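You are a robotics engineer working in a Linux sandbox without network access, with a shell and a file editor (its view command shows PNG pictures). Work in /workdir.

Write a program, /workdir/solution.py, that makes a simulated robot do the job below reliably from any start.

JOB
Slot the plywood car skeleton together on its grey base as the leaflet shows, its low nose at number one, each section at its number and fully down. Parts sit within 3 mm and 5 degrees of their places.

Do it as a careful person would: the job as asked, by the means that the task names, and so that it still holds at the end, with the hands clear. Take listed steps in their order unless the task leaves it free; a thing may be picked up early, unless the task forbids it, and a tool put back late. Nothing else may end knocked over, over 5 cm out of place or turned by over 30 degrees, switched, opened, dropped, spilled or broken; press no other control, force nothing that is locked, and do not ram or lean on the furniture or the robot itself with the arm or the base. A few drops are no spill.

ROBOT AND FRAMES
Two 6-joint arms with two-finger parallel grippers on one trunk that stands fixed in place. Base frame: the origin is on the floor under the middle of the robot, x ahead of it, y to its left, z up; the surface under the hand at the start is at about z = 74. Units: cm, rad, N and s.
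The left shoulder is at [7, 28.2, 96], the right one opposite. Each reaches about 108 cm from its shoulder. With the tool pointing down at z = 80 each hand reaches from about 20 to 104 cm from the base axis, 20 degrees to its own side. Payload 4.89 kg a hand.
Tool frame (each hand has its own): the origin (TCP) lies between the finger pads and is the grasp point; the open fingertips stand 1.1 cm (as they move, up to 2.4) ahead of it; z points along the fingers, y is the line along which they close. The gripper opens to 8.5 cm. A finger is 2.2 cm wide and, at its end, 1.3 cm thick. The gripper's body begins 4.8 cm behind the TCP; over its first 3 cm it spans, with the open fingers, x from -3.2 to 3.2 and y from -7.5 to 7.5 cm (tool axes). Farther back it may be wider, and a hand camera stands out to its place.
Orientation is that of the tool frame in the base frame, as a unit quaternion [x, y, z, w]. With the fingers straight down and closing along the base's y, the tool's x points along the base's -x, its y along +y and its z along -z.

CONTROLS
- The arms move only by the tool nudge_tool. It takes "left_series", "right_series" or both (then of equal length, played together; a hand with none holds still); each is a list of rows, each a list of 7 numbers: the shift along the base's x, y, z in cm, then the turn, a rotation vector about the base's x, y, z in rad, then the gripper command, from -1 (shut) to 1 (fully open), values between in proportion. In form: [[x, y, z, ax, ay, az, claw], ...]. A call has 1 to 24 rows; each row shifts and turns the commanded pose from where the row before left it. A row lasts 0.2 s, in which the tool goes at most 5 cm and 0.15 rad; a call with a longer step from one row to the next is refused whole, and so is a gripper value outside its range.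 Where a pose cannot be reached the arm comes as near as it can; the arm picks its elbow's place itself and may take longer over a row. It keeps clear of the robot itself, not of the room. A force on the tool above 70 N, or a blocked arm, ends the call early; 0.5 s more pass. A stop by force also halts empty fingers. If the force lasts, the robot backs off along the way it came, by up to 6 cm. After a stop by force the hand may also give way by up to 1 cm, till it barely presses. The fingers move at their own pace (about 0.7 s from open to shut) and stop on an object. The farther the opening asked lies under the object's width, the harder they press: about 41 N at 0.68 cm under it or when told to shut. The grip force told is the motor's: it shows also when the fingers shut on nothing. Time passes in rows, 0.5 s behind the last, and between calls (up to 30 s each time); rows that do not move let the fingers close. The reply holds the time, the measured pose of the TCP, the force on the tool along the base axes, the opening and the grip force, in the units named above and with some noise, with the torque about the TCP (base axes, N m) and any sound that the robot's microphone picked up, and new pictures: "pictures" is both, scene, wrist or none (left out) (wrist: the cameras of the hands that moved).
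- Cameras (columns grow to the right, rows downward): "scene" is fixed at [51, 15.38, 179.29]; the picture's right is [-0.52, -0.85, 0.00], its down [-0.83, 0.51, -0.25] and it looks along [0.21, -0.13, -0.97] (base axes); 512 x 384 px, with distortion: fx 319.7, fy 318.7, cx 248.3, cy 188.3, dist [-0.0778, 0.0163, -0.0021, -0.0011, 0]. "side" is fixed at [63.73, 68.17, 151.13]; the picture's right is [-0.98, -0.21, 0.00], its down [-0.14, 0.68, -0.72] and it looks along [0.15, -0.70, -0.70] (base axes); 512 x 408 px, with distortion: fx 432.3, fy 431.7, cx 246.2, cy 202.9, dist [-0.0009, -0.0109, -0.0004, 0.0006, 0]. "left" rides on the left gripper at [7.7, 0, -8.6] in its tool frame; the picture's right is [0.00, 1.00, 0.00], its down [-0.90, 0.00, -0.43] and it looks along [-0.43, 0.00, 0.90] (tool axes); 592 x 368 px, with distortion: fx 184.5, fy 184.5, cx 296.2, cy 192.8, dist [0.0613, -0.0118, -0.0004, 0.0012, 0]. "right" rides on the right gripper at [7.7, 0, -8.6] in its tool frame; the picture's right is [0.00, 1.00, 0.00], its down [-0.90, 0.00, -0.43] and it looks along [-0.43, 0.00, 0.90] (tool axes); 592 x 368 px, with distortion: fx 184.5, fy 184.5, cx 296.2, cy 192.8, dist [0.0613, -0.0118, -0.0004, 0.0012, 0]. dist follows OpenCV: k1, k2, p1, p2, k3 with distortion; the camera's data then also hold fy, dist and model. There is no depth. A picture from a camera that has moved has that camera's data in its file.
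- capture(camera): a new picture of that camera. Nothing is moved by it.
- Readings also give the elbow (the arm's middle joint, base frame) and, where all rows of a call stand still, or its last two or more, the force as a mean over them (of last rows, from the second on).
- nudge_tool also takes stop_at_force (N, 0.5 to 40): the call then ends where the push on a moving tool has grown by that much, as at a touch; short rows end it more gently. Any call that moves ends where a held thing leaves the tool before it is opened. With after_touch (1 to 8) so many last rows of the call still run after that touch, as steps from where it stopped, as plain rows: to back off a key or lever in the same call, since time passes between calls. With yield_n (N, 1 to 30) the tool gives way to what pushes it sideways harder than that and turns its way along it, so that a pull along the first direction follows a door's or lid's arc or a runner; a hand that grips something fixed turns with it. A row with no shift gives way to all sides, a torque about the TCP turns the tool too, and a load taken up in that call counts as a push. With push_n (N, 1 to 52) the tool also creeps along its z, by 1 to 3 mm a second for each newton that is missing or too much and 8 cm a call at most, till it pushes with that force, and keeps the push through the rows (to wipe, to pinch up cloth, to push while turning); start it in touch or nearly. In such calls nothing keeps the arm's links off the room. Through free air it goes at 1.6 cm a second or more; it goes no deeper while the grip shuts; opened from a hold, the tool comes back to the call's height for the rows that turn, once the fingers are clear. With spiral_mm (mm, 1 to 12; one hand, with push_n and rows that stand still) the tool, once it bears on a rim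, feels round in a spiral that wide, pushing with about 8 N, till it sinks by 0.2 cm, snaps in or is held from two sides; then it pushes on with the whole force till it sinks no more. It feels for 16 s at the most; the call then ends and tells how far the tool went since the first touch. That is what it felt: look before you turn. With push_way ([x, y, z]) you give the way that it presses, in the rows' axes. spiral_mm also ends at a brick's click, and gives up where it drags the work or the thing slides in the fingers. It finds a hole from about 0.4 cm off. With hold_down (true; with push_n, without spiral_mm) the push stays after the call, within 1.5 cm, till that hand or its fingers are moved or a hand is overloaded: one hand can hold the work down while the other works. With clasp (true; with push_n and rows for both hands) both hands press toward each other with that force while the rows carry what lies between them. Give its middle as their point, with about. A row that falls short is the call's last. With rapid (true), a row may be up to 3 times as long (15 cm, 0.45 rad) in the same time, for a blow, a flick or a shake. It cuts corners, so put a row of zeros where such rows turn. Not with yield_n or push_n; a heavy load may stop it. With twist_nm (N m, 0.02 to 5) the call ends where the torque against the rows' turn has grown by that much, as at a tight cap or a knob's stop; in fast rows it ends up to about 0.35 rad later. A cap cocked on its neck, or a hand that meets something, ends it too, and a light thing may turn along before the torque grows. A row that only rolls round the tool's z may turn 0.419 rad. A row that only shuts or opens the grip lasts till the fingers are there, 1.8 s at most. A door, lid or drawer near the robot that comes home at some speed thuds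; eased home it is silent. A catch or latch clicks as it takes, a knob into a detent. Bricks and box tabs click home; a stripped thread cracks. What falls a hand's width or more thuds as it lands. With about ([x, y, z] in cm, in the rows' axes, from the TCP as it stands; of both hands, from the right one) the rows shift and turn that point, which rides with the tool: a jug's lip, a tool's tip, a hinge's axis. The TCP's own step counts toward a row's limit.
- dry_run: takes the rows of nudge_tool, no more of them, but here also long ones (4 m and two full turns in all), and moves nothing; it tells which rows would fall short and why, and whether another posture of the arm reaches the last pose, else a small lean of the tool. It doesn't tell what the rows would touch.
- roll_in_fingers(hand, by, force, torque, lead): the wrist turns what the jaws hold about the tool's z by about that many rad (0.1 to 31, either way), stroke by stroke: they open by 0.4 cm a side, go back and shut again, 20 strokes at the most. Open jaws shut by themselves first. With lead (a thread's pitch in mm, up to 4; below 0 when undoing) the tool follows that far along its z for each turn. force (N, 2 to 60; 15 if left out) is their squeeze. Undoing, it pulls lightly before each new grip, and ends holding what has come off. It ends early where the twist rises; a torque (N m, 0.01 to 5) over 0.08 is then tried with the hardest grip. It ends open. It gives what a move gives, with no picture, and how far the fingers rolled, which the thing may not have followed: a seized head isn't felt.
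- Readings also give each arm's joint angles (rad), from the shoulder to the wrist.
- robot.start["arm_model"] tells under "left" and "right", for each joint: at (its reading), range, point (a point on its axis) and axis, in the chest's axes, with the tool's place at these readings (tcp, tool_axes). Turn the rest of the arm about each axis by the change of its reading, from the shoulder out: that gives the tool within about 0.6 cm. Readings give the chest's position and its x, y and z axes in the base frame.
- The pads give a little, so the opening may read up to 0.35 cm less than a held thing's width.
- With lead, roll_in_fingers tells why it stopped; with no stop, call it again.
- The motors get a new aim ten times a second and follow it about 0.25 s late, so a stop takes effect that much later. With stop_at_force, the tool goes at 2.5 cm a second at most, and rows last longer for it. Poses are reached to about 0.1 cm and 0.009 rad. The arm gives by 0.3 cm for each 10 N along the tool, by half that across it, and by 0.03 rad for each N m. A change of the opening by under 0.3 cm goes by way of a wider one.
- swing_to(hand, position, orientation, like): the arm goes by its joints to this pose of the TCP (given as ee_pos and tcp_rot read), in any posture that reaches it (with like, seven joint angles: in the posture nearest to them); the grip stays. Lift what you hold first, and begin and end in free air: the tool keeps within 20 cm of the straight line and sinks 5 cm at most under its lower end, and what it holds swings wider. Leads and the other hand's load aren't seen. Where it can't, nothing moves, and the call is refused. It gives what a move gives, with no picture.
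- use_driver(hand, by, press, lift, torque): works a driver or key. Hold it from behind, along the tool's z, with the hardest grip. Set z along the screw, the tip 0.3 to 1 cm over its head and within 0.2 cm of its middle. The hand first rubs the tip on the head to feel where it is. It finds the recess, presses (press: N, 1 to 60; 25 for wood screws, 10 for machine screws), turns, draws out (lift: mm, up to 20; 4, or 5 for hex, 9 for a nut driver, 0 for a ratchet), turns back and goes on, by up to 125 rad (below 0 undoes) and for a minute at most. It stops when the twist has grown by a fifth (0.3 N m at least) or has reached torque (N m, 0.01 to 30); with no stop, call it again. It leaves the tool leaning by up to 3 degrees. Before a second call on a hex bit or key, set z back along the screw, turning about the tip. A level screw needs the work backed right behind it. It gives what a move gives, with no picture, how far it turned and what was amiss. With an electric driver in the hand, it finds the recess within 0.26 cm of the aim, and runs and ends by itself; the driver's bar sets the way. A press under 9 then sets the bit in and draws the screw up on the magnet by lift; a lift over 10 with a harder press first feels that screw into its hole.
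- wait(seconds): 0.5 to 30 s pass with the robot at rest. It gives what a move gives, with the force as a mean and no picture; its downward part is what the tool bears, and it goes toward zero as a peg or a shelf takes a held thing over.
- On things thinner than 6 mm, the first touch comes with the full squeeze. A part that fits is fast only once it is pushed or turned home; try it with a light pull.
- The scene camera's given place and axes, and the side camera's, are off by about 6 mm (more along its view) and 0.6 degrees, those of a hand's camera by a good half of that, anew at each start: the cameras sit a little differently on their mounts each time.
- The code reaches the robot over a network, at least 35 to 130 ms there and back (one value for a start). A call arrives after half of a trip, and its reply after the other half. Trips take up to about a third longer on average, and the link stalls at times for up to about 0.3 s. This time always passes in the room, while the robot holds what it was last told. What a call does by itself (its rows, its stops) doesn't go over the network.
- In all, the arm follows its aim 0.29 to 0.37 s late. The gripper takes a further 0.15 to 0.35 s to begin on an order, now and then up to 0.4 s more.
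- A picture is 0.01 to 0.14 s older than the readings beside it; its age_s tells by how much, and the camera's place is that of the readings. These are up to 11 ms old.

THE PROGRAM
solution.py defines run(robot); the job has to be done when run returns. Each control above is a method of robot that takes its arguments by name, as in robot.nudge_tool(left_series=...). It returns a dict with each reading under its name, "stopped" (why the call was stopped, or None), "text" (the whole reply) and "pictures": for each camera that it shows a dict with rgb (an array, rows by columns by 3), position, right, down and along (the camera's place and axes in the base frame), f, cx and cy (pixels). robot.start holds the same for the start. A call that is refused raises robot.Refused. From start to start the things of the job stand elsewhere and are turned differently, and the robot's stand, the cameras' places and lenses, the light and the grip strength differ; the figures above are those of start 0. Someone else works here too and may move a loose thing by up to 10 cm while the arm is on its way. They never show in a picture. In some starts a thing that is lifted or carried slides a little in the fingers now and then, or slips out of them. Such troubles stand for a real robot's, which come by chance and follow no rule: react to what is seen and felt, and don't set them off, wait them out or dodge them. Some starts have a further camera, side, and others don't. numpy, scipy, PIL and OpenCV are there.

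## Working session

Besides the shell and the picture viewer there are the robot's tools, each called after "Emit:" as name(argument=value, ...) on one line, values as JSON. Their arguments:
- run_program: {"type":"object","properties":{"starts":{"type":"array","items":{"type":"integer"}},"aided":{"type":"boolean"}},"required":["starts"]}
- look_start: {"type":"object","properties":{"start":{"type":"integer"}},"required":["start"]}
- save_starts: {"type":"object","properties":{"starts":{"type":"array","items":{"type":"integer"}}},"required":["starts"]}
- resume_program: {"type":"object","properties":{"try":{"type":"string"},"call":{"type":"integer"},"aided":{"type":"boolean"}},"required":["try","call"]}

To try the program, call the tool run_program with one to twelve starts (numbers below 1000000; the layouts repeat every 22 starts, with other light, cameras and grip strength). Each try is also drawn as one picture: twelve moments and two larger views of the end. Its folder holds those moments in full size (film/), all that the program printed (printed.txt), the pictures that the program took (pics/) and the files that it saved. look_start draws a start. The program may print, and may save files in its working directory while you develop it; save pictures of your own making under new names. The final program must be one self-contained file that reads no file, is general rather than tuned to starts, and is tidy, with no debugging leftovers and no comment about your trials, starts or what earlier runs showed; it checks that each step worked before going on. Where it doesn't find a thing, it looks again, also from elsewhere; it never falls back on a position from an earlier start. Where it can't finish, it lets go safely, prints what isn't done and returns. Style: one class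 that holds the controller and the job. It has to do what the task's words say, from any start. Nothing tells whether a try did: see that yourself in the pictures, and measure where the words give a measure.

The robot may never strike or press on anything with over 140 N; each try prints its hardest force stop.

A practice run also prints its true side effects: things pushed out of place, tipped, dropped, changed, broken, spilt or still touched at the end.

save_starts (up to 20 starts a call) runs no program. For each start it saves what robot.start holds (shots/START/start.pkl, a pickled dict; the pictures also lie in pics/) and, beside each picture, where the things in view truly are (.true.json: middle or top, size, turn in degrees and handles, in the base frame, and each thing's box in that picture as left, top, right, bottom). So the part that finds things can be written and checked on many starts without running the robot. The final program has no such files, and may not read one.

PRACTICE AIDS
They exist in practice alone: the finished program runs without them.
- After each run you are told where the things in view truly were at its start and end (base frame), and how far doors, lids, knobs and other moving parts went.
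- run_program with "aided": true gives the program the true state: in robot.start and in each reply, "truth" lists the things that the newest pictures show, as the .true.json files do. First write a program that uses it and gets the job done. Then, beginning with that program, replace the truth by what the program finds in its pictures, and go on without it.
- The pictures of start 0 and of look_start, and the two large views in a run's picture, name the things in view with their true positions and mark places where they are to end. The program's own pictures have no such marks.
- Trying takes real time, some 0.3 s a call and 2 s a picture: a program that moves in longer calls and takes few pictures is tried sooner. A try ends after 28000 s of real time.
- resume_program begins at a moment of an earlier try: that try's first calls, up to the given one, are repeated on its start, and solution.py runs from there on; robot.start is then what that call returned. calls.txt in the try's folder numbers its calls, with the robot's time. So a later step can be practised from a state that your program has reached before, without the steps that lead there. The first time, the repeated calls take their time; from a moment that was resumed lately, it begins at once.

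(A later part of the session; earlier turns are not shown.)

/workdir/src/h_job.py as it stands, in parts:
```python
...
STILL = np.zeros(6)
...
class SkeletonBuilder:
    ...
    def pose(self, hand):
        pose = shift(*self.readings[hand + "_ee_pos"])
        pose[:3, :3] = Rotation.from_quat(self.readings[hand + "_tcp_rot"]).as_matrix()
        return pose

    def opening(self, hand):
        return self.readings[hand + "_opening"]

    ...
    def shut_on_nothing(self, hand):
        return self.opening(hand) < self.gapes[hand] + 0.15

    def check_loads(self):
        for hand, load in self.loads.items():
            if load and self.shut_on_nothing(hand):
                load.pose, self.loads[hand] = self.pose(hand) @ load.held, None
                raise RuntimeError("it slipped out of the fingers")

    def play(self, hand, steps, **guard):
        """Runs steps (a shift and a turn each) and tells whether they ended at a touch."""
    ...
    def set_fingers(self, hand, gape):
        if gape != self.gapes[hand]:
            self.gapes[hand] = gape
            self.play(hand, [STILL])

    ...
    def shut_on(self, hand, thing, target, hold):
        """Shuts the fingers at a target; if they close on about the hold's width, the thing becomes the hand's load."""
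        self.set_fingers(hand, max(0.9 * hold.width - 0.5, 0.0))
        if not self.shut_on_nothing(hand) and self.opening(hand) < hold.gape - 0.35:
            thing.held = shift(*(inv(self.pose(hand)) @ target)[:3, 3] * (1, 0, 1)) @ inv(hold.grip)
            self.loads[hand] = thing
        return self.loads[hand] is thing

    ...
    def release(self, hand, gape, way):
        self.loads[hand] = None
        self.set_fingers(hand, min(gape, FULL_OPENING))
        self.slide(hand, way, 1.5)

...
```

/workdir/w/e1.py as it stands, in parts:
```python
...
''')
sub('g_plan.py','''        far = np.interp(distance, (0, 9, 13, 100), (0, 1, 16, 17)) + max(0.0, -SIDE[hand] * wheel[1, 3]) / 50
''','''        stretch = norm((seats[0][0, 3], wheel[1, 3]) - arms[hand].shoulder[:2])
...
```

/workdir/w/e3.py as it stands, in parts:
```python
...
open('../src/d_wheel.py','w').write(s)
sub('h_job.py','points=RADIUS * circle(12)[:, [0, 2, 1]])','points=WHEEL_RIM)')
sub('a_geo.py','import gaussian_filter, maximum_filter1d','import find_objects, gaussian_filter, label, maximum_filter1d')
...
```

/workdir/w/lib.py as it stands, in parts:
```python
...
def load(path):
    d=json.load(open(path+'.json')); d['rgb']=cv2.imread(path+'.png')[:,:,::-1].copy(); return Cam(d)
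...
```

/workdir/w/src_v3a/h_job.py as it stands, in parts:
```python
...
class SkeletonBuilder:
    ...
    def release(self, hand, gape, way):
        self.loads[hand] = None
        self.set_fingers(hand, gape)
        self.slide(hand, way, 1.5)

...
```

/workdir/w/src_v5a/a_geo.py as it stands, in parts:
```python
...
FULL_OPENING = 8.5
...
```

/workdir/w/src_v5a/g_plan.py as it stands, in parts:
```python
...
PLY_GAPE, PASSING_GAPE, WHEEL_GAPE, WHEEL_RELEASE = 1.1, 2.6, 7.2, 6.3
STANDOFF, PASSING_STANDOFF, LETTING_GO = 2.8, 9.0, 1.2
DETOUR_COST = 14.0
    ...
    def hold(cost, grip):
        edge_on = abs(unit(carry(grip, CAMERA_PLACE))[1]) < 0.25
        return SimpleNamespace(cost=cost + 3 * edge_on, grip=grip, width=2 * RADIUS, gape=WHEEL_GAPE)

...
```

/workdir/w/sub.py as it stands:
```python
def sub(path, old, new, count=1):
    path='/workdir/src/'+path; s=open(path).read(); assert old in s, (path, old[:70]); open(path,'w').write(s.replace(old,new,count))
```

```bash
cd /workdir; cat src/d_wheel.py src/e_plate.py src/f_lost.py
```

```text
# -------------------------------------------------------------------- wheels

RADIUS, HALF_TREAD, FILLET, HUB, HUB_FACE = 2.7, 0.7, 0.25, 1.81, 0.7
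AXLE = np.array([0.0, 1.0, 0.0])
WHEEL_RIM = RADIUS * circle(12)[:, [0, 2, 1]]
# Where a wheel is stood, in reach of both hands, when it has to be gripped anew.
RELAY = shift(-7.6, 0, RADIUS) @ LENGTHWISE
# Wheels are turned and taken from one side of the car to the other behind its tail.
CROSSING_Y = -23.0


def support(place):
    """The height of what lies under places of the kit frame."""
    flat = np.asarray(place)[..., :2]
    on_board = ((flat > BOARD_CORNERS[0]) & (flat < BOARD_CORNERS[1])).all(-1)
    return np.where((np.abs(flat) < BASE_HALF).all(-1), 0.0, np.where(on_board, BOARD, TABLE))


def wheel_rims(eye, count):
    """Spokes' directions, and for each eye the face (1 or -1) whose rim is the outline there."""
    spokes = circle(count)[:, [0, 2, 1]]
    near = np.where(eye[..., 1:2] > 0, 1.0, -1.0)
    return spokes, near, np.where(eye @ spokes.T > RADIUS, -near, near)


def wheel_outline(eye):
    """The dark tyre with its rounded rims against the surroundings, and the light hub inside it."""
    spokes, near, face = wheel_rims(eye, 48)
    hub = edge_points(HUB * spokes + HUB_FACE * near * AXLE, np.cross(spokes, AXLE), spokes, -WOOD)
    if abs(eye[1]) < HALF_TREAD:
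        facing = spokes @ eye > RADIUS
        spokes, face = np.concatenate([spokes, spokes[facing]]), np.concatenate([face, -face[facing]])
    along, sides = np.cross(spokes, AXLE), face[:, None] * AXLE
    core = (RADIUS - FILLET) * spokes + (HALF_TREAD - FILLET) * sides
    outward = unit(np.cross(along, core - eye))
    outward *= np.sign(np.sum(outward * (spokes + sides), 1, keepdims=True))
    tyre = edge_points(core + FILLET * outward, along, outward, (1, 1, 1))
    return np.concatenate([tyre, hub]) if abs(eye[1]) - HALF_TREAD > 0.12 * norm(eye) else tyre


def wheel_scores(views, poses):
    """How much the views show a wheel at each pose, from about -1 to 1."""
    axes, centres = poses[:, :3, :3], poses[:, :3, 3]
    total, weights = np.zeros(len(poses)), np.full(len(poses), 0.3)
    for view in views:
        eye = view.pose[:3, 3]
        used = look_up(view, centres)[1]
        if not used.any():
            continue
        local = np.einsum("nji,nj->ni", axes[used], eye - centres[used])
        spokes, near, face = wheel_rims(local, 10)
        sides = face[..., None] * AXLE
        rings = np.array([(RADIUS - 0.45) * spokes + 0.3 * sides, (RADIUS + 0.5) * spokes + 1.2 * sides,
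                          1.0 * spokes + HALF_TREAD * near[..., None] * AXLE])
        (tyre, around, hub), shown = look_up(view, rings @ axes[used].transpose(0, 2, 1) + centres[used, None])
        dark = np.log(tyre[..., 0] + 10)
        outline = np.clip((np.log(around[..., 0] + 10) - dark) / 0.5, -1, 1).mean(1)
        middle = np.clip((hub[..., 0] - hub[..., 2] - tyre[..., 0] + tyre[..., 2]) / 30, -1, 1).mean(1)
        facing = np.clip(2 * np.abs(unit(local)[:, 1]) - 0.4, 0, 1)
        brown = np.clip((tyre[..., 0] - tyre[..., 2]) / (tyre[..., 0] + 10) / 0.4, 0, 1).mean(1)
        weight = shown.all((0, 2)) * np.clip(view.focal[0] / norm(local, axis=1) / 4, 0, 1.5)
        total[used] += weight * ((outline + facing * middle) / (1 + facing) - 0.5 * brown)
        weights[used] += weight
    return total / weights


def spot_wheels(views, kit):
    """Poses of what may be standing or lying wheels on the table, from their dark tyres."""
    grid = lattice(*(np.arange(low, high, 0.5) for low, high in WORKSPACE.T))
    grid[..., 2] = support(grid)
    standing = [shift(z=RADIUS) @ turn("z", yaw) for yaw in range(0, 180, 15)]
    wheels = []
    for stances, tyre in ((standing, [(0, 0, 2 * RADIUS - 0.5)]),
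                          ([shift(z=HALF_TREAD) @ turn("x", 90)], 2.25 * circle(6) + 1.2 * UP)):
        points, total, weights = carry(kit, grid[:, :, None] + tyre), 0.0, 0.3
        for view in views:
            colours, shown = look_up(view, points)
            darkness = np.clip(np.log(np.percentile(view.image[::4, ::4, 0], 80) / (colours[..., 0] + 1)), 0, 1.5)
            total, weights = total + np.sum(darkness * shown, -1), weights + shown.sum(-1)
        darkness = total / weights
        dark = (darkness > 0.4) & (darkness > 0.75 * cv2.dilate(darkness, np.ones((7, 7))))
        places = grid[dark][np.argsort(-darkness[dark])[:4000]]
        poses = (kit @ np.reshape([shift(*place) for place in places], (-1, 1, 4, 4)) @ stances).reshape(-1, 4, 4)
        scores = wheel_scores(views, poses)
        for _ in range(24):
            if scores.max(initial=0) > 0.15:
                wheels.append(poses[scores.argmax()])
                scores[norm(poses[:, :2, 3] - wheels[-1][:2, 3], axis=1) < 1.5] = 0
    return wheels


def spot_hubs(view, kit):
    """Poses of what may be wheels in any stance, from the ovals of wood that their hubs make in a view."""
    rays, guesses = pixel_rays(view), []
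    for warmth in (15, 30, 50):
        labels = label(view.image[..., 0] - view.image[..., 2] > warmth)[0]
        for patch in (rays[box][labels[box] == index] for index, box in enumerate(find_objects(labels), 1)):
            if 25 < len(patch) < 4000:
                spreads, axes = np.linalg.eigh(np.cov(patch.T))
                ray, facing = unit(patch.mean(0)), np.sqrt(abs(spreads[1] / spreads[2]))
                hub = view.pose[:3, 3] + ray * HUB / (2 * np.sqrt(spreads[2]))
                for side in (1, -1) if -5 < hub[2] - kit[2, 3] < 9 and facing > 0.15 else ():
                    axle = unit(side * np.sqrt(1 - facing ** 2) * axes[:, 1] - facing * ray)
                    guesses.append(frame_at(hub - HUB_FACE * axle, axes[:, 2], axle, np.cross(axes[:, 2], axle)))
    return [pose for pose, share in (fit_wheel([view], guess, 1.0, 1.0, 0.3) for guess in guesses) if share > 0.6]


def fit_wheel(views, guess, slack, rise, tilt):
    """A wheel's pose fitted to the views, and the share of its outline that fits where they show it.

    slack, rise and tilt are how far the guess may be off on the level, in height and in slope.
    """
    def pose(params):
        return shift(*params[:3]) @ spun(guess, params[3:] - (params[3:] @ guess[:3, 1]) * guess[:3, 1])

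    params, shares = fit_edges(views, wheel_outline, lambda params, view: inv(view.pose) @ pose(params),
                               (slack, slack, rise, tilt, tilt, 0.3), (slack, 0.6, 0.4, 0.3, 0.2))
    shown = np.array([look_up(view, carry(pose(params), WHEEL_RIM))[1].mean() for view in views])
    return pose(params), shares @ shown / max(shown.sum(), 0.15 * len(views))


def is_lying(wheel):
    return abs(wheel[2, 1]) > 0.7


def could_rest(wheel):
    """Whether a wheel at this pose in the kit frame is over the table, and neither sunk in it nor afloat."""
    slope = abs(wheel[2, 1])
    gap = wheel[2, 3] - RADIUS * np.sqrt(abs(1 - slope ** 2)) - HALF_TREAD * slope - support(wheel[:3, 3])
    return -0.5 - 1.2 * slope < gap < 2.8 and (np.clip(wheel[:2, 3], *WORKSPACE) == wheel[:2, 3]).all()


def is_seated(wheel, seat):
    return norm((wheel - seat)[:3, 3]) < TOLERANCE and norm(np.cross(wheel[:3, 1], seat[:3, 1])) < np.radians(5)


# -------------------------------------------------------------------- plates

HALF_PLY, HALF_BAND = 0.2, 2.2
CUT_EDGE, FACE = np.array([245.0, 215.0, 150.0]), np.array([170.0, 135.0, 85.0])
ROOF = np.array([(17, 4.6), (15.9, 5.8), (13.15, 6.75), (12.05, 7.0), (8.95, 7.75), (7.85, 8.2), (4.75, 10.2),
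                 (3.65, 10.65), (0.55, 11.6), (-0.55, 11.75), (-3.65, 11.55), (-4.75, 11.4), (-7.85, 10.8),
                 (-8.95, 10.45), (-12.05, 9.2), (-13.15, 8.8), (-16.1, 7.6), (-16.99, 5.0)])
SLOT_FLOOR, SLOT_DEPTH, GAUGE = 4.0, 2.8, 3.0
# For each section: half its width, its height, its belt line, half its roof, and whether it has wheel arches.
SECTIONS = [(6.7, 5.6, 4.0, 5.4, True), (7.1, 6.6, 5.0, 5.7, True), (7.2, 9.3, 5.4, 4.8, False),
            (7.3, 10.6, 5.4, 4.8, False), (7.2, 10.3, 5.4, 4.8, False), (7.1, 9.5, 5.4, 4.8, True),
            (6.8, 7.8, 5.4, 4.8, True)]


def make_plate(name, corners, top, seats, colour=None):
    """A plate from its corners (counter-clockwise), its top line (by falling x) and its poses in the car.

    pose is where it was last known to be, resting whether it is taken to be there now,
    home is where it was first found, and held is its pose in the tool frame of a hand.
    """
    points, along = [], []
    for start, end in zip(np.array(corners), np.roll(corners, -1, 0)):
        count = int(norm(end - start) / 0.4)
        points += [start + (end - start) * (k + 1) / (count + 1) for k in range(count)]
        along += [unit(end - start)] * count
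    points, along = (np.insert(values, 1, 0.0, axis=1) for values in (points, along))
    outward = np.cross(along, -AXLE)
    xs, tops = np.array(top)[::-1].T
    crest = (outward[:, 2] > 0.6) & (points[:, 2] > np.interp(points[:, 0], xs, tops) - 0.1)
    face = lattice(np.arange(xs[0], xs[-1], 0.15), np.arange(0, tops.max(), 0.15))[..., [0, 2, 1]]
    return SimpleNamespace(name=name, colour=colour, seats=seats, xs=xs, tops=tops, feet=0 * xs, half=HALF_PLY,
                           points=points, along=along, outward=outward, crest=crest,
                           face=face[face[..., 2] < np.interp(face[..., 0], xs, tops)],
                           pose=None, home=None, held=None, resting=False, placed=False, setbacks=[])


def make_profile(name, side):
    corners = [(-17, 0), (17, 0)]
    for x, height in ROOF:
        slots = STATIONS[np.abs(STATIONS - x) < 0.6]
        cut = [(s + 0.23 * np.sign(x - s), z) for s in slots for z in (height - 0.8, SLOT_FLOOR)]
        corners += [(x, height)] + cut if np.all(x > slots) else cut[::-1] + [(x, height)]
    return make_plate(name, corners, ROOF, [shift(CAR_X + side * GAUGE) @ LENGTHWISE])


def make_section(number):
    width, height, belt, roof, arched = SECTIONS[number - 1]
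    notch = [(GAUGE + side * half, z) for side in (-1, 1)
             for half, z in [(0.5, 0), (0.23, 0.7), (0.23, SLOT_DEPTH)][::-side]]
    sill = [(5.3, 0), (5.3, 3.8), (width, 3.8)] if arched else [(width - 0.5, 0), (width, 1.2)]
    top = [(width, belt), (width - 0.3, belt + 0.6), (roof, height - 0.45), (0.7 * roof, height)]

    def mirrored(half):
        return half + [(-x, z) for x, z in half[::-1]]

    seats = [shift(CAR_X, STATIONS[number - 1], SLOT_FLOOR - SLOT_DEPTH) @ turn("z", yaw) for yaw in (0, 180)]
    return make_plate(f"section {number}", mirrored(notch + sill + top), mirrored(top), seats, NUMBER_COLOURS[number - 1])


def plate_outline(plate, eye):
    """The outline of a plate against whatever lies behind it."""
    facing = np.sum((eye - plate.points) * plate.outward, 1) > 0
    face = np.where(facing, -HALF_PLY, HALF_PLY) * np.sign(eye[1])
    return edge_points(plate.points + face[:, None] * AXLE, plate.along, plate.outward)


def crest_colours(plate):
    colours = np.tile(CUT_EDGE, (plate.crest.sum(), 1))
    if plate.colour is not None:
        colours[np.abs(plate.points[plate.crest, 0]) < HALF_BAND] = plate.colour
    return colours


def crest_outline(plate, eye):
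    """The rims of a standing plate's light top edge, and the ends of its band or of its teeth."""
    points, along = plate.points[plate.crest], plate.along[plate.crest]
    seen = np.sum(unit(eye - points) * plate.outward[plate.crest], 1) > 0.3
    edges = [edge_points(points + HALF_PLY * side, along, side, FACE - crest_colours(plate))[seen]
             for side in (AXLE, -AXLE)]
    for side in (1, -1):
        ends = np.full(3, side * HALF_BAND) if plate.colour is not None else STATIONS - side * 0.55
        step = CUT_EDGE - plate.colour if plate.colour is not None else FACE - CUT_EDGE
        across = np.c_[ends, np.linspace(-0.08, 0.08, len(ends)), np.interp(ends, plate.xs, plate.tops)]
        edges.append(edge_points(across, AXLE, (side, 0, 0), step))
    return np.concatenate(edges)


def crest_scores(views, plate, poses):
    """How much the views show the plate's top edge, and its colour, at each pose: about 0 to 1."""
    points, expected = plate.points[plate.crest], crest_colours(plate)
    band = (expected != CUT_EDGE).any(1)
    lines = np.array([points, points + 0.5 * AXLE, points - 0.5 * AXLE])
    total, weight = 0.0, 0.5
    for view in views:
        colours, shown = look_up(view, np.einsum("nij,lkj->lnki", poses[:, :3, :3], lines) + poses[:, None, :3, 3])
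        ridge = np.clip(np.sum((colours[0] - colours[1:]) * unit(expected - FACE), -1) / 50, -1, 1).mean((0, 2))
        if band.any():
            change = colours[0][:, band].mean(1) - colours[0][:, ~band].mean(1)
            ridge = 0.5 * ridge + 0.5 * np.clip(1 - norm(change - (plate.colour - CUT_EDGE), axis=1)
                                                / norm(plate.colour - CUT_EDGE), -0.5, 1)
        share = shown.all(0).mean(1) > 0.8
        total, weight = total + share * ridge, weight + share
    return total / weight


def match_crest(views, plate, holders):
    """How well the views show a plate's top edge in one of the holders at best, and its pose there."""
    poses = np.array([holder @ shift(along, across) for holder in holders
                      for along in np.arange(-4, 4.1, 0.5) for across in (-0.2, 0, 0.2)])
    scores = crest_scores(views, plate, poses)
    return scores.max(), fit_standing(views, plate, poses[scores.argmax()])[0]


def fit_standing(views, plate, guess):
    """A standing plate's pose fitted to its top edge, and the share of that which fits in each view."""
    return fit_pose(views, lambda eye: crest_outline(plate, eye), guess, (0.7, 0.3, 0, 0, 0, 0.03), (0.4, 0.3, 0.2, 0.15))


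def fit_plate(views, plate, guess, slack=0.6, outlines=(plate_outline, crest_outline), sideways=1.0):
    """A plate's fitted pose, and the share of its edges that fits in each view; sideways scales the slack off its plane."""
    spread = slack * np.array([1, sideways, 1, 0.15 * sideways ** 0.5, 0.1, 0.1 * sideways])
    return fit_pose(views, lambda eye: np.concatenate([outline(plate, eye) for outline in outlines]), guess,
                    spread, (slack, 0.6 * slack, 0.3, 0.2, 0.2), plate.tops.max() / 2)


def fit_facing(view, plate, guess, search):
    """A plate's pose within its own plane, searched for in a view of its face, and the share of its outline that fits."""
    grain, top = 0.15, shift(z=plate.tops.max())
    sheet = lattice(np.arange(-search - 18, search + 18, grain), np.arange(-search - 1, search + 13, grain))[..., [0, 2, 1]]
    cells = np.round((plate.points[:, ::2] + (18, 1)) / grain).astype(int)
    kernels = np.zeros((2, int(36 / grain), int(14 / grain)), np.float32)
    kernels[:, cells[:, 0], cells[:, 1]] = np.abs(plate.outward[:, ::2].T)
    matches = []
    for angle in np.linspace(-8, 8, 17 if search <= 2 else 33) * search:
        frame = guess @ top @ turn("y", angle) @ inv(top)
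        colours, shown = look_up(view, carry(frame, sheet))
        colours, shown = cv2.GaussianBlur(colours, None, 1), cv2.erode(shown.astype(np.uint8), np.ones((7, 7)))
        rises = [np.minimum(norm(rise, axis=2), 12) * shown for rise in np.gradient(colours, axis=(0, 1))]
        scores = sum(cv2.matchTemplate(rise.astype(np.float32), kernel, cv2.TM_CCORR) for rise, kernel in zip(rises, kernels))
        i, j = np.unravel_index(scores.argmax(), scores.shape)
        matches.append((scores[i, j], frame @ shift(i * grain - search, 0, j * grain - search)))
    return fit_pose([view], lambda eye: plate_outline(plate, eye), max(matches, key=first)[1],
                    (0.5, 0, 0.5, 0, 0.1, 0), (0.4, 0.3, 0.2, 0.2))


def misfit(plate, pose, other):
    """How far apart a plate's outlines are at two poses, on average; a section may face either way."""
    return min(norm(carry(pose, plate.points) - carry(other @ turn("z", flip), plate.points), axis=1).mean()
               for flip in ((0,) if plate.colour is None else (0, 180)))


def sits_at(views, plate, goal):
    """Whether the views show a plate at its goal, rather than somewhere above it."""
    fits = [fit_plate(views, plate, shift(z=rise) @ goal, 0.6 + rise / 3, sideways=0.1) for rise in (0.0, 0.9, 1.8)]
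    share, pose = max([(mean_of_best(shares, 2), pose) for pose, shares in fits], key=first)
    return share > 0.55 and misfit(plate, pose, goal) < TOLERANCE


# -------------------------------------------------------------------- solids

def block(pose, half_length, half, height):
    return SimpleNamespace(pose=pose, xs=np.array([-half_length, half_length]), tops=np.full(2, height),
                           feet=np.full(2, -FAR), half=half)


def fixtures(kit):
    """The leaflet, the table, the board and the base, with their forks, stops, pockets and holders."""
    leaflet = block(kit @ shift(51, 11, TABLE), 20, 27, (0.0, 40.0))
    (x, y), (width, length) = BOARD_CORNERS.mean(0), np.ptp(BOARD_CORNERS, axis=0) / 2
    places = [(TABLE_EDGE + FAR, 0, FAR, FAR, TABLE - 0.3), (x, y, length, width, BOARD - 0.3),
              (0, 0, BASE_HALF[1] + 0.7, BASE_HALF[0] + 0.7, -0.3)]
    places += [(CAR_X + side * GAUGE, y, length, 0.8, FORK_HEIGHT) for side in (1, -1)
               for y, length in ((16.0, 2.3), (-2.2, 1.0), (-16.0, 2.3))]
    places += [(x, y, 2.1, 1.15, 0.8) for x, y in POCKETS]
    places += [(x, y, 2.1, 1.15, BOARD + 0.8) for x, y in WHEEL_HOLDERS]
    places += [(x, y, 1.8, 0.8, BOARD + 2.6) for x in PROFILE_HOLDERS for y in (11, -11)]
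    places += [(x, y, 2.3, 0.8, BOARD + 1.6) for x, y in SECTION_HOLDERS]
    return [leaflet] + [block(kit @ shift(x, y) @ LENGTHWISE, *size) for x, y, *size in places]


def wheel_solid(pose):
    xs = RADIUS * np.sin(np.linspace(-np.pi / 2, np.pi / 2, 13))
    tops = np.sqrt(np.abs(RADIUS ** 2 - xs ** 2))
    return SimpleNamespace(pose=pose, xs=xs, tops=tops, feet=-tops, half=HALF_TREAD)


def gaps(solid, cloud):
    """About how far each ball of a cloud is from a solid: a slab with a top line and a foot line along its x."""
    (x, y, z), radius = carry(inv(solid.pose), cloud[:, :3]).T, cloud[:, 3]
    over = np.min([z - radius * np.cos(angle) - np.interp(x + radius * np.sin(angle), solid.xs, solid.tops)
                   for angle in (-1.0, -0.5, 0.0, 0.5, 1.0)], axis=0)
    upright = np.maximum(over, np.interp(x, solid.xs, solid.feet) - z - radius)
    return np.maximum(np.maximum(np.abs(x) - solid.xs[-1], np.abs(y) - solid.half) - radius, 0.85 * upright)


def overlap(solid, cloud):
    """How far a cloud has to rise to pass over a solid; one that is not upright counts as the box round it."""
    if solid.pose[2, 2] < 0.99:
        ranges = solid.xs[[0, -1]], (-solid.half, solid.half), (solid.feet.min(), solid.tops.max())
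        corners = carry(solid.pose, list(product(*ranges)))
        solid = block(shift(*corners.mean(0)[:2]), *np.ptp(corners, axis=0)[:2] / 2, corners[:, 2].max())
    (x, y, z), radius = carry(inv(solid.pose), cloud[:, :3]).T, cloud[:, 3]
    near = np.maximum(np.abs(x) - solid.xs[-1], np.abs(y) - solid.half) < radius + 0.6
    return np.max((np.interp(x, solid.xs, solid.tops) + radius - z)[near], initial=-FAR)


# ------------------------------------------------- finding a plate in any pose

GRAIN = 0.35
DISC_DROP, DISC_RADIUS = 1.3, 0.9


def edge_tensors(view):
    """For each pixel a tensor T, such that t T t is high where an edge along the direction t shows there."""
    logs = cv2.GaussianBlur(np.log(view.image + 20), None, 0.7)
    rises = np.gradient(logs, axis=1) + 1j * np.gradient(logs, axis=0)
    doubled = np.sum(rises ** 2, 2)
    strength, angle = np.sqrt(np.abs(doubled)).astype(np.float32), np.angle(doubled) / 2
    weight = np.clip(strength / 0.05 - 0.3, 0, 1) * (strength / (cv2.dilate(strength, np.ones((3, 3))) + 1e-6)) ** 4
    rows, columns = np.indices(angle.shape)
    rays = unit(np.dstack([(np.dstack([columns, rows]) - view.centre) / view.focal, np.ones_like(angle)]))
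    across = unit(np.cross(rays, np.dstack([-np.sin(angle), np.cos(angle), 0 * angle])))
    along, across = np.cross(across, rays) @ view.pose[:3, :3].T, across @ view.pose[:3, :3].T
    tensors = (weight * view.free)[..., None] * (pair_products(along) - pair_products(across))
    return cv2.GaussianBlur(tensors.astype(np.float32), None, 1.0)


def pair_products(vectors):
    """The products of the parts of vectors, scaled so that two such rows multiply to the squared dot product."""
    return np.concatenate([vectors ** 2, 2 ** 0.5 * vectors * np.roll(vectors, 1, -1)], -1)


def disc_likeness(view, colour):
    """For each pixel, how much it looks like a small patch of a colour on plywood."""
    logs = np.log(view.image + 20)
    wanted = np.log(colour + 20) - np.log(CUT_EDGE + 20)
    change = cv2.GaussianBlur(logs, None, 1.5) - np.log(cv2.medianBlur(view.image.astype(np.uint8), 25) + 20.0)
    miss = change - 0.8 * wanted
    scale = np.hypot(norm(chroma(wanted)), 0.3 * wanted.mean())
    return np.clip(1 - np.hypot(norm(chroma(miss), axis=2), 0.3 * miss.mean(2)) / scale / 0.8, 0, 1).astype(np.float32)


def evidence(views, plates, colour, cells):
    """What the views show in each cell that the known plates do not explain: edge tensors, and the colour."""
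    rims = np.concatenate([carry(plate.pose, plate.points) for plate in plates] + [np.zeros((0, 3))])
    total, count = np.zeros(cells.shape[:-1] + (7,), np.float32), np.full(cells.shape[:-1], 2.0, np.float32)
    for view in views:
        fresh = altered(view, free=view.free * (depth_map(view, rims, 5) == FAR))
        patches = 0 * view.free if colour is None else disc_likeness(view, colour)
        local = carry(inv(view.pose), cells).astype(np.float32)
        places = pixels(view, local)
        shown = in_sight(fresh, places, norm(local, axis=-1))
        total[shown] += sample(np.dstack([edge_tensors(fresh), patches]), places[shown])
        count += shown
    return total / count[..., None]


def search_plate(views, kit, plate, others):
    """Likely poses of a plate that is somewhere on the table, the best first.

    Poses are drawn at random around its last known one, and then climb up the evidence.
    """
    random = np.random.default_rng(int(views[-1].image.sum()))
    ranges = (np.arange(low, high, GRAIN) for low, high in carry(kit, [(-14, -32, -2.8), (34, 50, 17)]).T)
    cells = np.stack(np.meshgrid(*ranges, indexing="ij"), -1)
    local = carry(inv(kit), cells)
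    buried = local[..., 2] < support(local) - 0.3
    field = evidence(views, others, plate.colour, cells)
    anchor = (plate.tops.max() / 2 if plate.colour is None else plate.tops.max() - DISC_DROP) * UP
    every = len(plate.points) // 70
    points, along = plate.points[::every] - anchor, plate.along[::every]

    def scores(table, axes, places):
        def at(spots):
            index = np.round((spots - cells[0, 0, 0]) / GRAIN).astype(np.int32)
            return table[np.ravel_multi_index(np.moveaxis(index, -1, 0), buried.shape, mode="clip")]

        frames = axes.transpose(0, 2, 1)
        tensors = at(points @ frames + places[:, None])[..., :6]
        return np.einsum("nkc,nkc->n", tensors, pair_products(along @ frames)) / len(points) + 0.3 * at(places)[:, 6]

    shifts, turns = ((25, 1.5, 8), (1.2, 0.025, 0.04)) if plate.colour is None else ((35, 35, 15), (9, 9, 9))
    middle = (*carry(plate.pose, anchor)[:2], kit[2, 3] + 4)
    chance = ~buried / np.prod(1 + ((cells - middle) / shifts) ** 2, -1) ** 2
    chance = (chance * (1.0 if plate.colour is None else field[..., 6] ** 4 + 1e-12)).ravel()
    places = cells.reshape(-1, 3)[random.choice(len(chance), 60000, p=chance / chance.sum())]
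    axes = plate.pose[:3, :3] @ Rotation.from_euler("xyz", turns * random.standard_t(2, places.shape)).as_matrix()
    sway = 1.3 / np.array([plate.tops.max() / 2, plate.xs[-1], plate.xs[-1]])
    for blur, count, rounds in ((0.8, 2000, 40), (0.45, 500, 50), (0.2, 150, 60)):
        table = gaussian_filter(field, (blur / GRAIN,) * 3 + (0,)) * (1 + 3 * blur)
        table[buried, :3] = -0.5
        table = table.reshape(-1, 7)
        best = np.concatenate([scores(table, axes[k:k + 5000], places[k:k + 5000]) for k in range(0, len(axes), 5000)])
        ranked = np.argsort(-best)
        kinds = np.round(np.c_[places, 3 * axes[:, :, 2]][ranked] / blur)
        kept = ranked[np.resize(np.sort(np.unique(kinds, axis=0, return_index=True)[1]), count)]
        axes, places, best = axes[kept], places[kept], best[kept]
        for _ in range(rounds):
            steps = random.normal(0, blur, (count, 6)) * (random.random((count, 6)) < 0.5)
            tried = axes @ Rotation.from_rotvec(sway * steps[:, 3:]).as_matrix(), places + steps[:, :3]
            gains = scores(table, *tried)
            better = gains > best
            axes[better], places[better], best[better] = tried[0][better], tried[1][better], gains[better]
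    poses = np.tile(np.eye(4), (count, 1, 1))
    poses[:, :3, :3], poses[:, :3, 3] = axes, places - axes @ anchor
    distinct = []
    for pose in poses[np.argsort(-best)]:
        if all(misfit(plate, pose, other) > 0.7 + 0.15 * len(distinct) for other in distinct):
            distinct.append(pose)
    return distinct


def locate_plate(views, kit, plate, others):
    """How well the views show a plate at best, and where. Its last pose, its home and its place are tried first."""
    def score(pose, shares):
        facing = np.abs(unit(carry(inv(pose), [view.pose[:3, 3] for view in views]))[:, 1])
        return mean_of_best(shares * (facing > 0.12), 4) * all(norm((pose - other.pose)[:3, 3]) > 0.35 for other in others)

    def best_fit(guesses):
        fits = [fit_plate(views, plate, guess, 0.6, [plate_outline]) for guess in guesses]
        return max([(score(*fit), fit[0]) for fit in fits], key=first)

    fit = best_fit([plate.pose] + [match_crest(views, plate, [holder])[1] for holder in kit @ [plate.home, plate.seats[0]]])
    return fit if fit[0] > 0.72 else max(fit, best_fit(search_plate(views, kit, plate, others)[:16]), key=first)
```

```bash
cd /workdir; cp -r src w/src_v5b; cd w; python3 - <<'E'
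from sub import sub
sub('h_job.py','''        return self.opening(hand) < self.gapes[hand] + 0.15
''','''        return self.opening(hand) < self.gapes[hand] + 0.2
''')
sub('h_job.py','''                load.pose, self.loads[hand] = self.pose(hand) @ load.held, None
                raise''','''                load.pose, self.loads[hand] = self.pose(hand) @ load.held, None
                self.set_fingers(hand, self.gapes[hand] + 2 * SQUEEZE)
                raise''')
sub('h_job.py','''            self.gapes[hand] = gape
            self.play(hand, [STILL])''','''            self.gapes[hand] = np.clip(gape, 0.0, FULL_OPENING)
            self.play(hand, [STILL])''')
sub('h_job.py','self.set_fingers(hand, max(0.9 * hold.width - 0.5, 0.0))','self.set_fingers(hand, hold.width - SQUEEZE)')
sub('h_job.py','self.set_fingers(hand, min(gape, FULL_OPENING))','self.set_fingers(hand, gape)')
sub('g_plan.py','STANDOFF, PASSING_STANDOFF, LETTING_GO = 2.8, 9.0, 1.2','STANDOFF, PASSING_STANDOFF, SQUEEZE, LETTING_GO = 2.8, 9.0, 0.8, 1.2')
E
cd ..; ./mkdrop.sh C 11
```

```text
1894 solution.py
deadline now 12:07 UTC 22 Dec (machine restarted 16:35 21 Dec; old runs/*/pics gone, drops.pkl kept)
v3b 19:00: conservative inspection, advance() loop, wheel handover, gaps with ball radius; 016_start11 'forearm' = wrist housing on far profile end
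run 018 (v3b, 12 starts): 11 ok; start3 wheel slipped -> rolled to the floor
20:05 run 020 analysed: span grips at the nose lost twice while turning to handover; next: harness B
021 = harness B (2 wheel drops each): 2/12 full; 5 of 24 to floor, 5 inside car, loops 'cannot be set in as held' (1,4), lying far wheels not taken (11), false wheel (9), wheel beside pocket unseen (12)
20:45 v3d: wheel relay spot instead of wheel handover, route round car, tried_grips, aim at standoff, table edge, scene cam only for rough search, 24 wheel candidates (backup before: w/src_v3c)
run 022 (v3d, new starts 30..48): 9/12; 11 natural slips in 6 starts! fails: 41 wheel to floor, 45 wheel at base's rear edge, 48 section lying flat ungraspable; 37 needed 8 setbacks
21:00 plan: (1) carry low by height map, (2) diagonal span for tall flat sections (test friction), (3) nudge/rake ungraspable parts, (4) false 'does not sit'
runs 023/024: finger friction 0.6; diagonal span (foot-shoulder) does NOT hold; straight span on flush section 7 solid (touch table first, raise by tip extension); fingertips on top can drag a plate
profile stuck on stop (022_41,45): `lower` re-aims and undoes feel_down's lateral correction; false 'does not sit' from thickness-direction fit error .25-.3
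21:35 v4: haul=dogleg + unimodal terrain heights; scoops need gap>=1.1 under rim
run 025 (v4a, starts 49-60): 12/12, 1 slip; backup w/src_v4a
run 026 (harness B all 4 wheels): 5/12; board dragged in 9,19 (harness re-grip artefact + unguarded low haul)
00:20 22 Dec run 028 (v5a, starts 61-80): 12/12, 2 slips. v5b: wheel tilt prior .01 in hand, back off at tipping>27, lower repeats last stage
```

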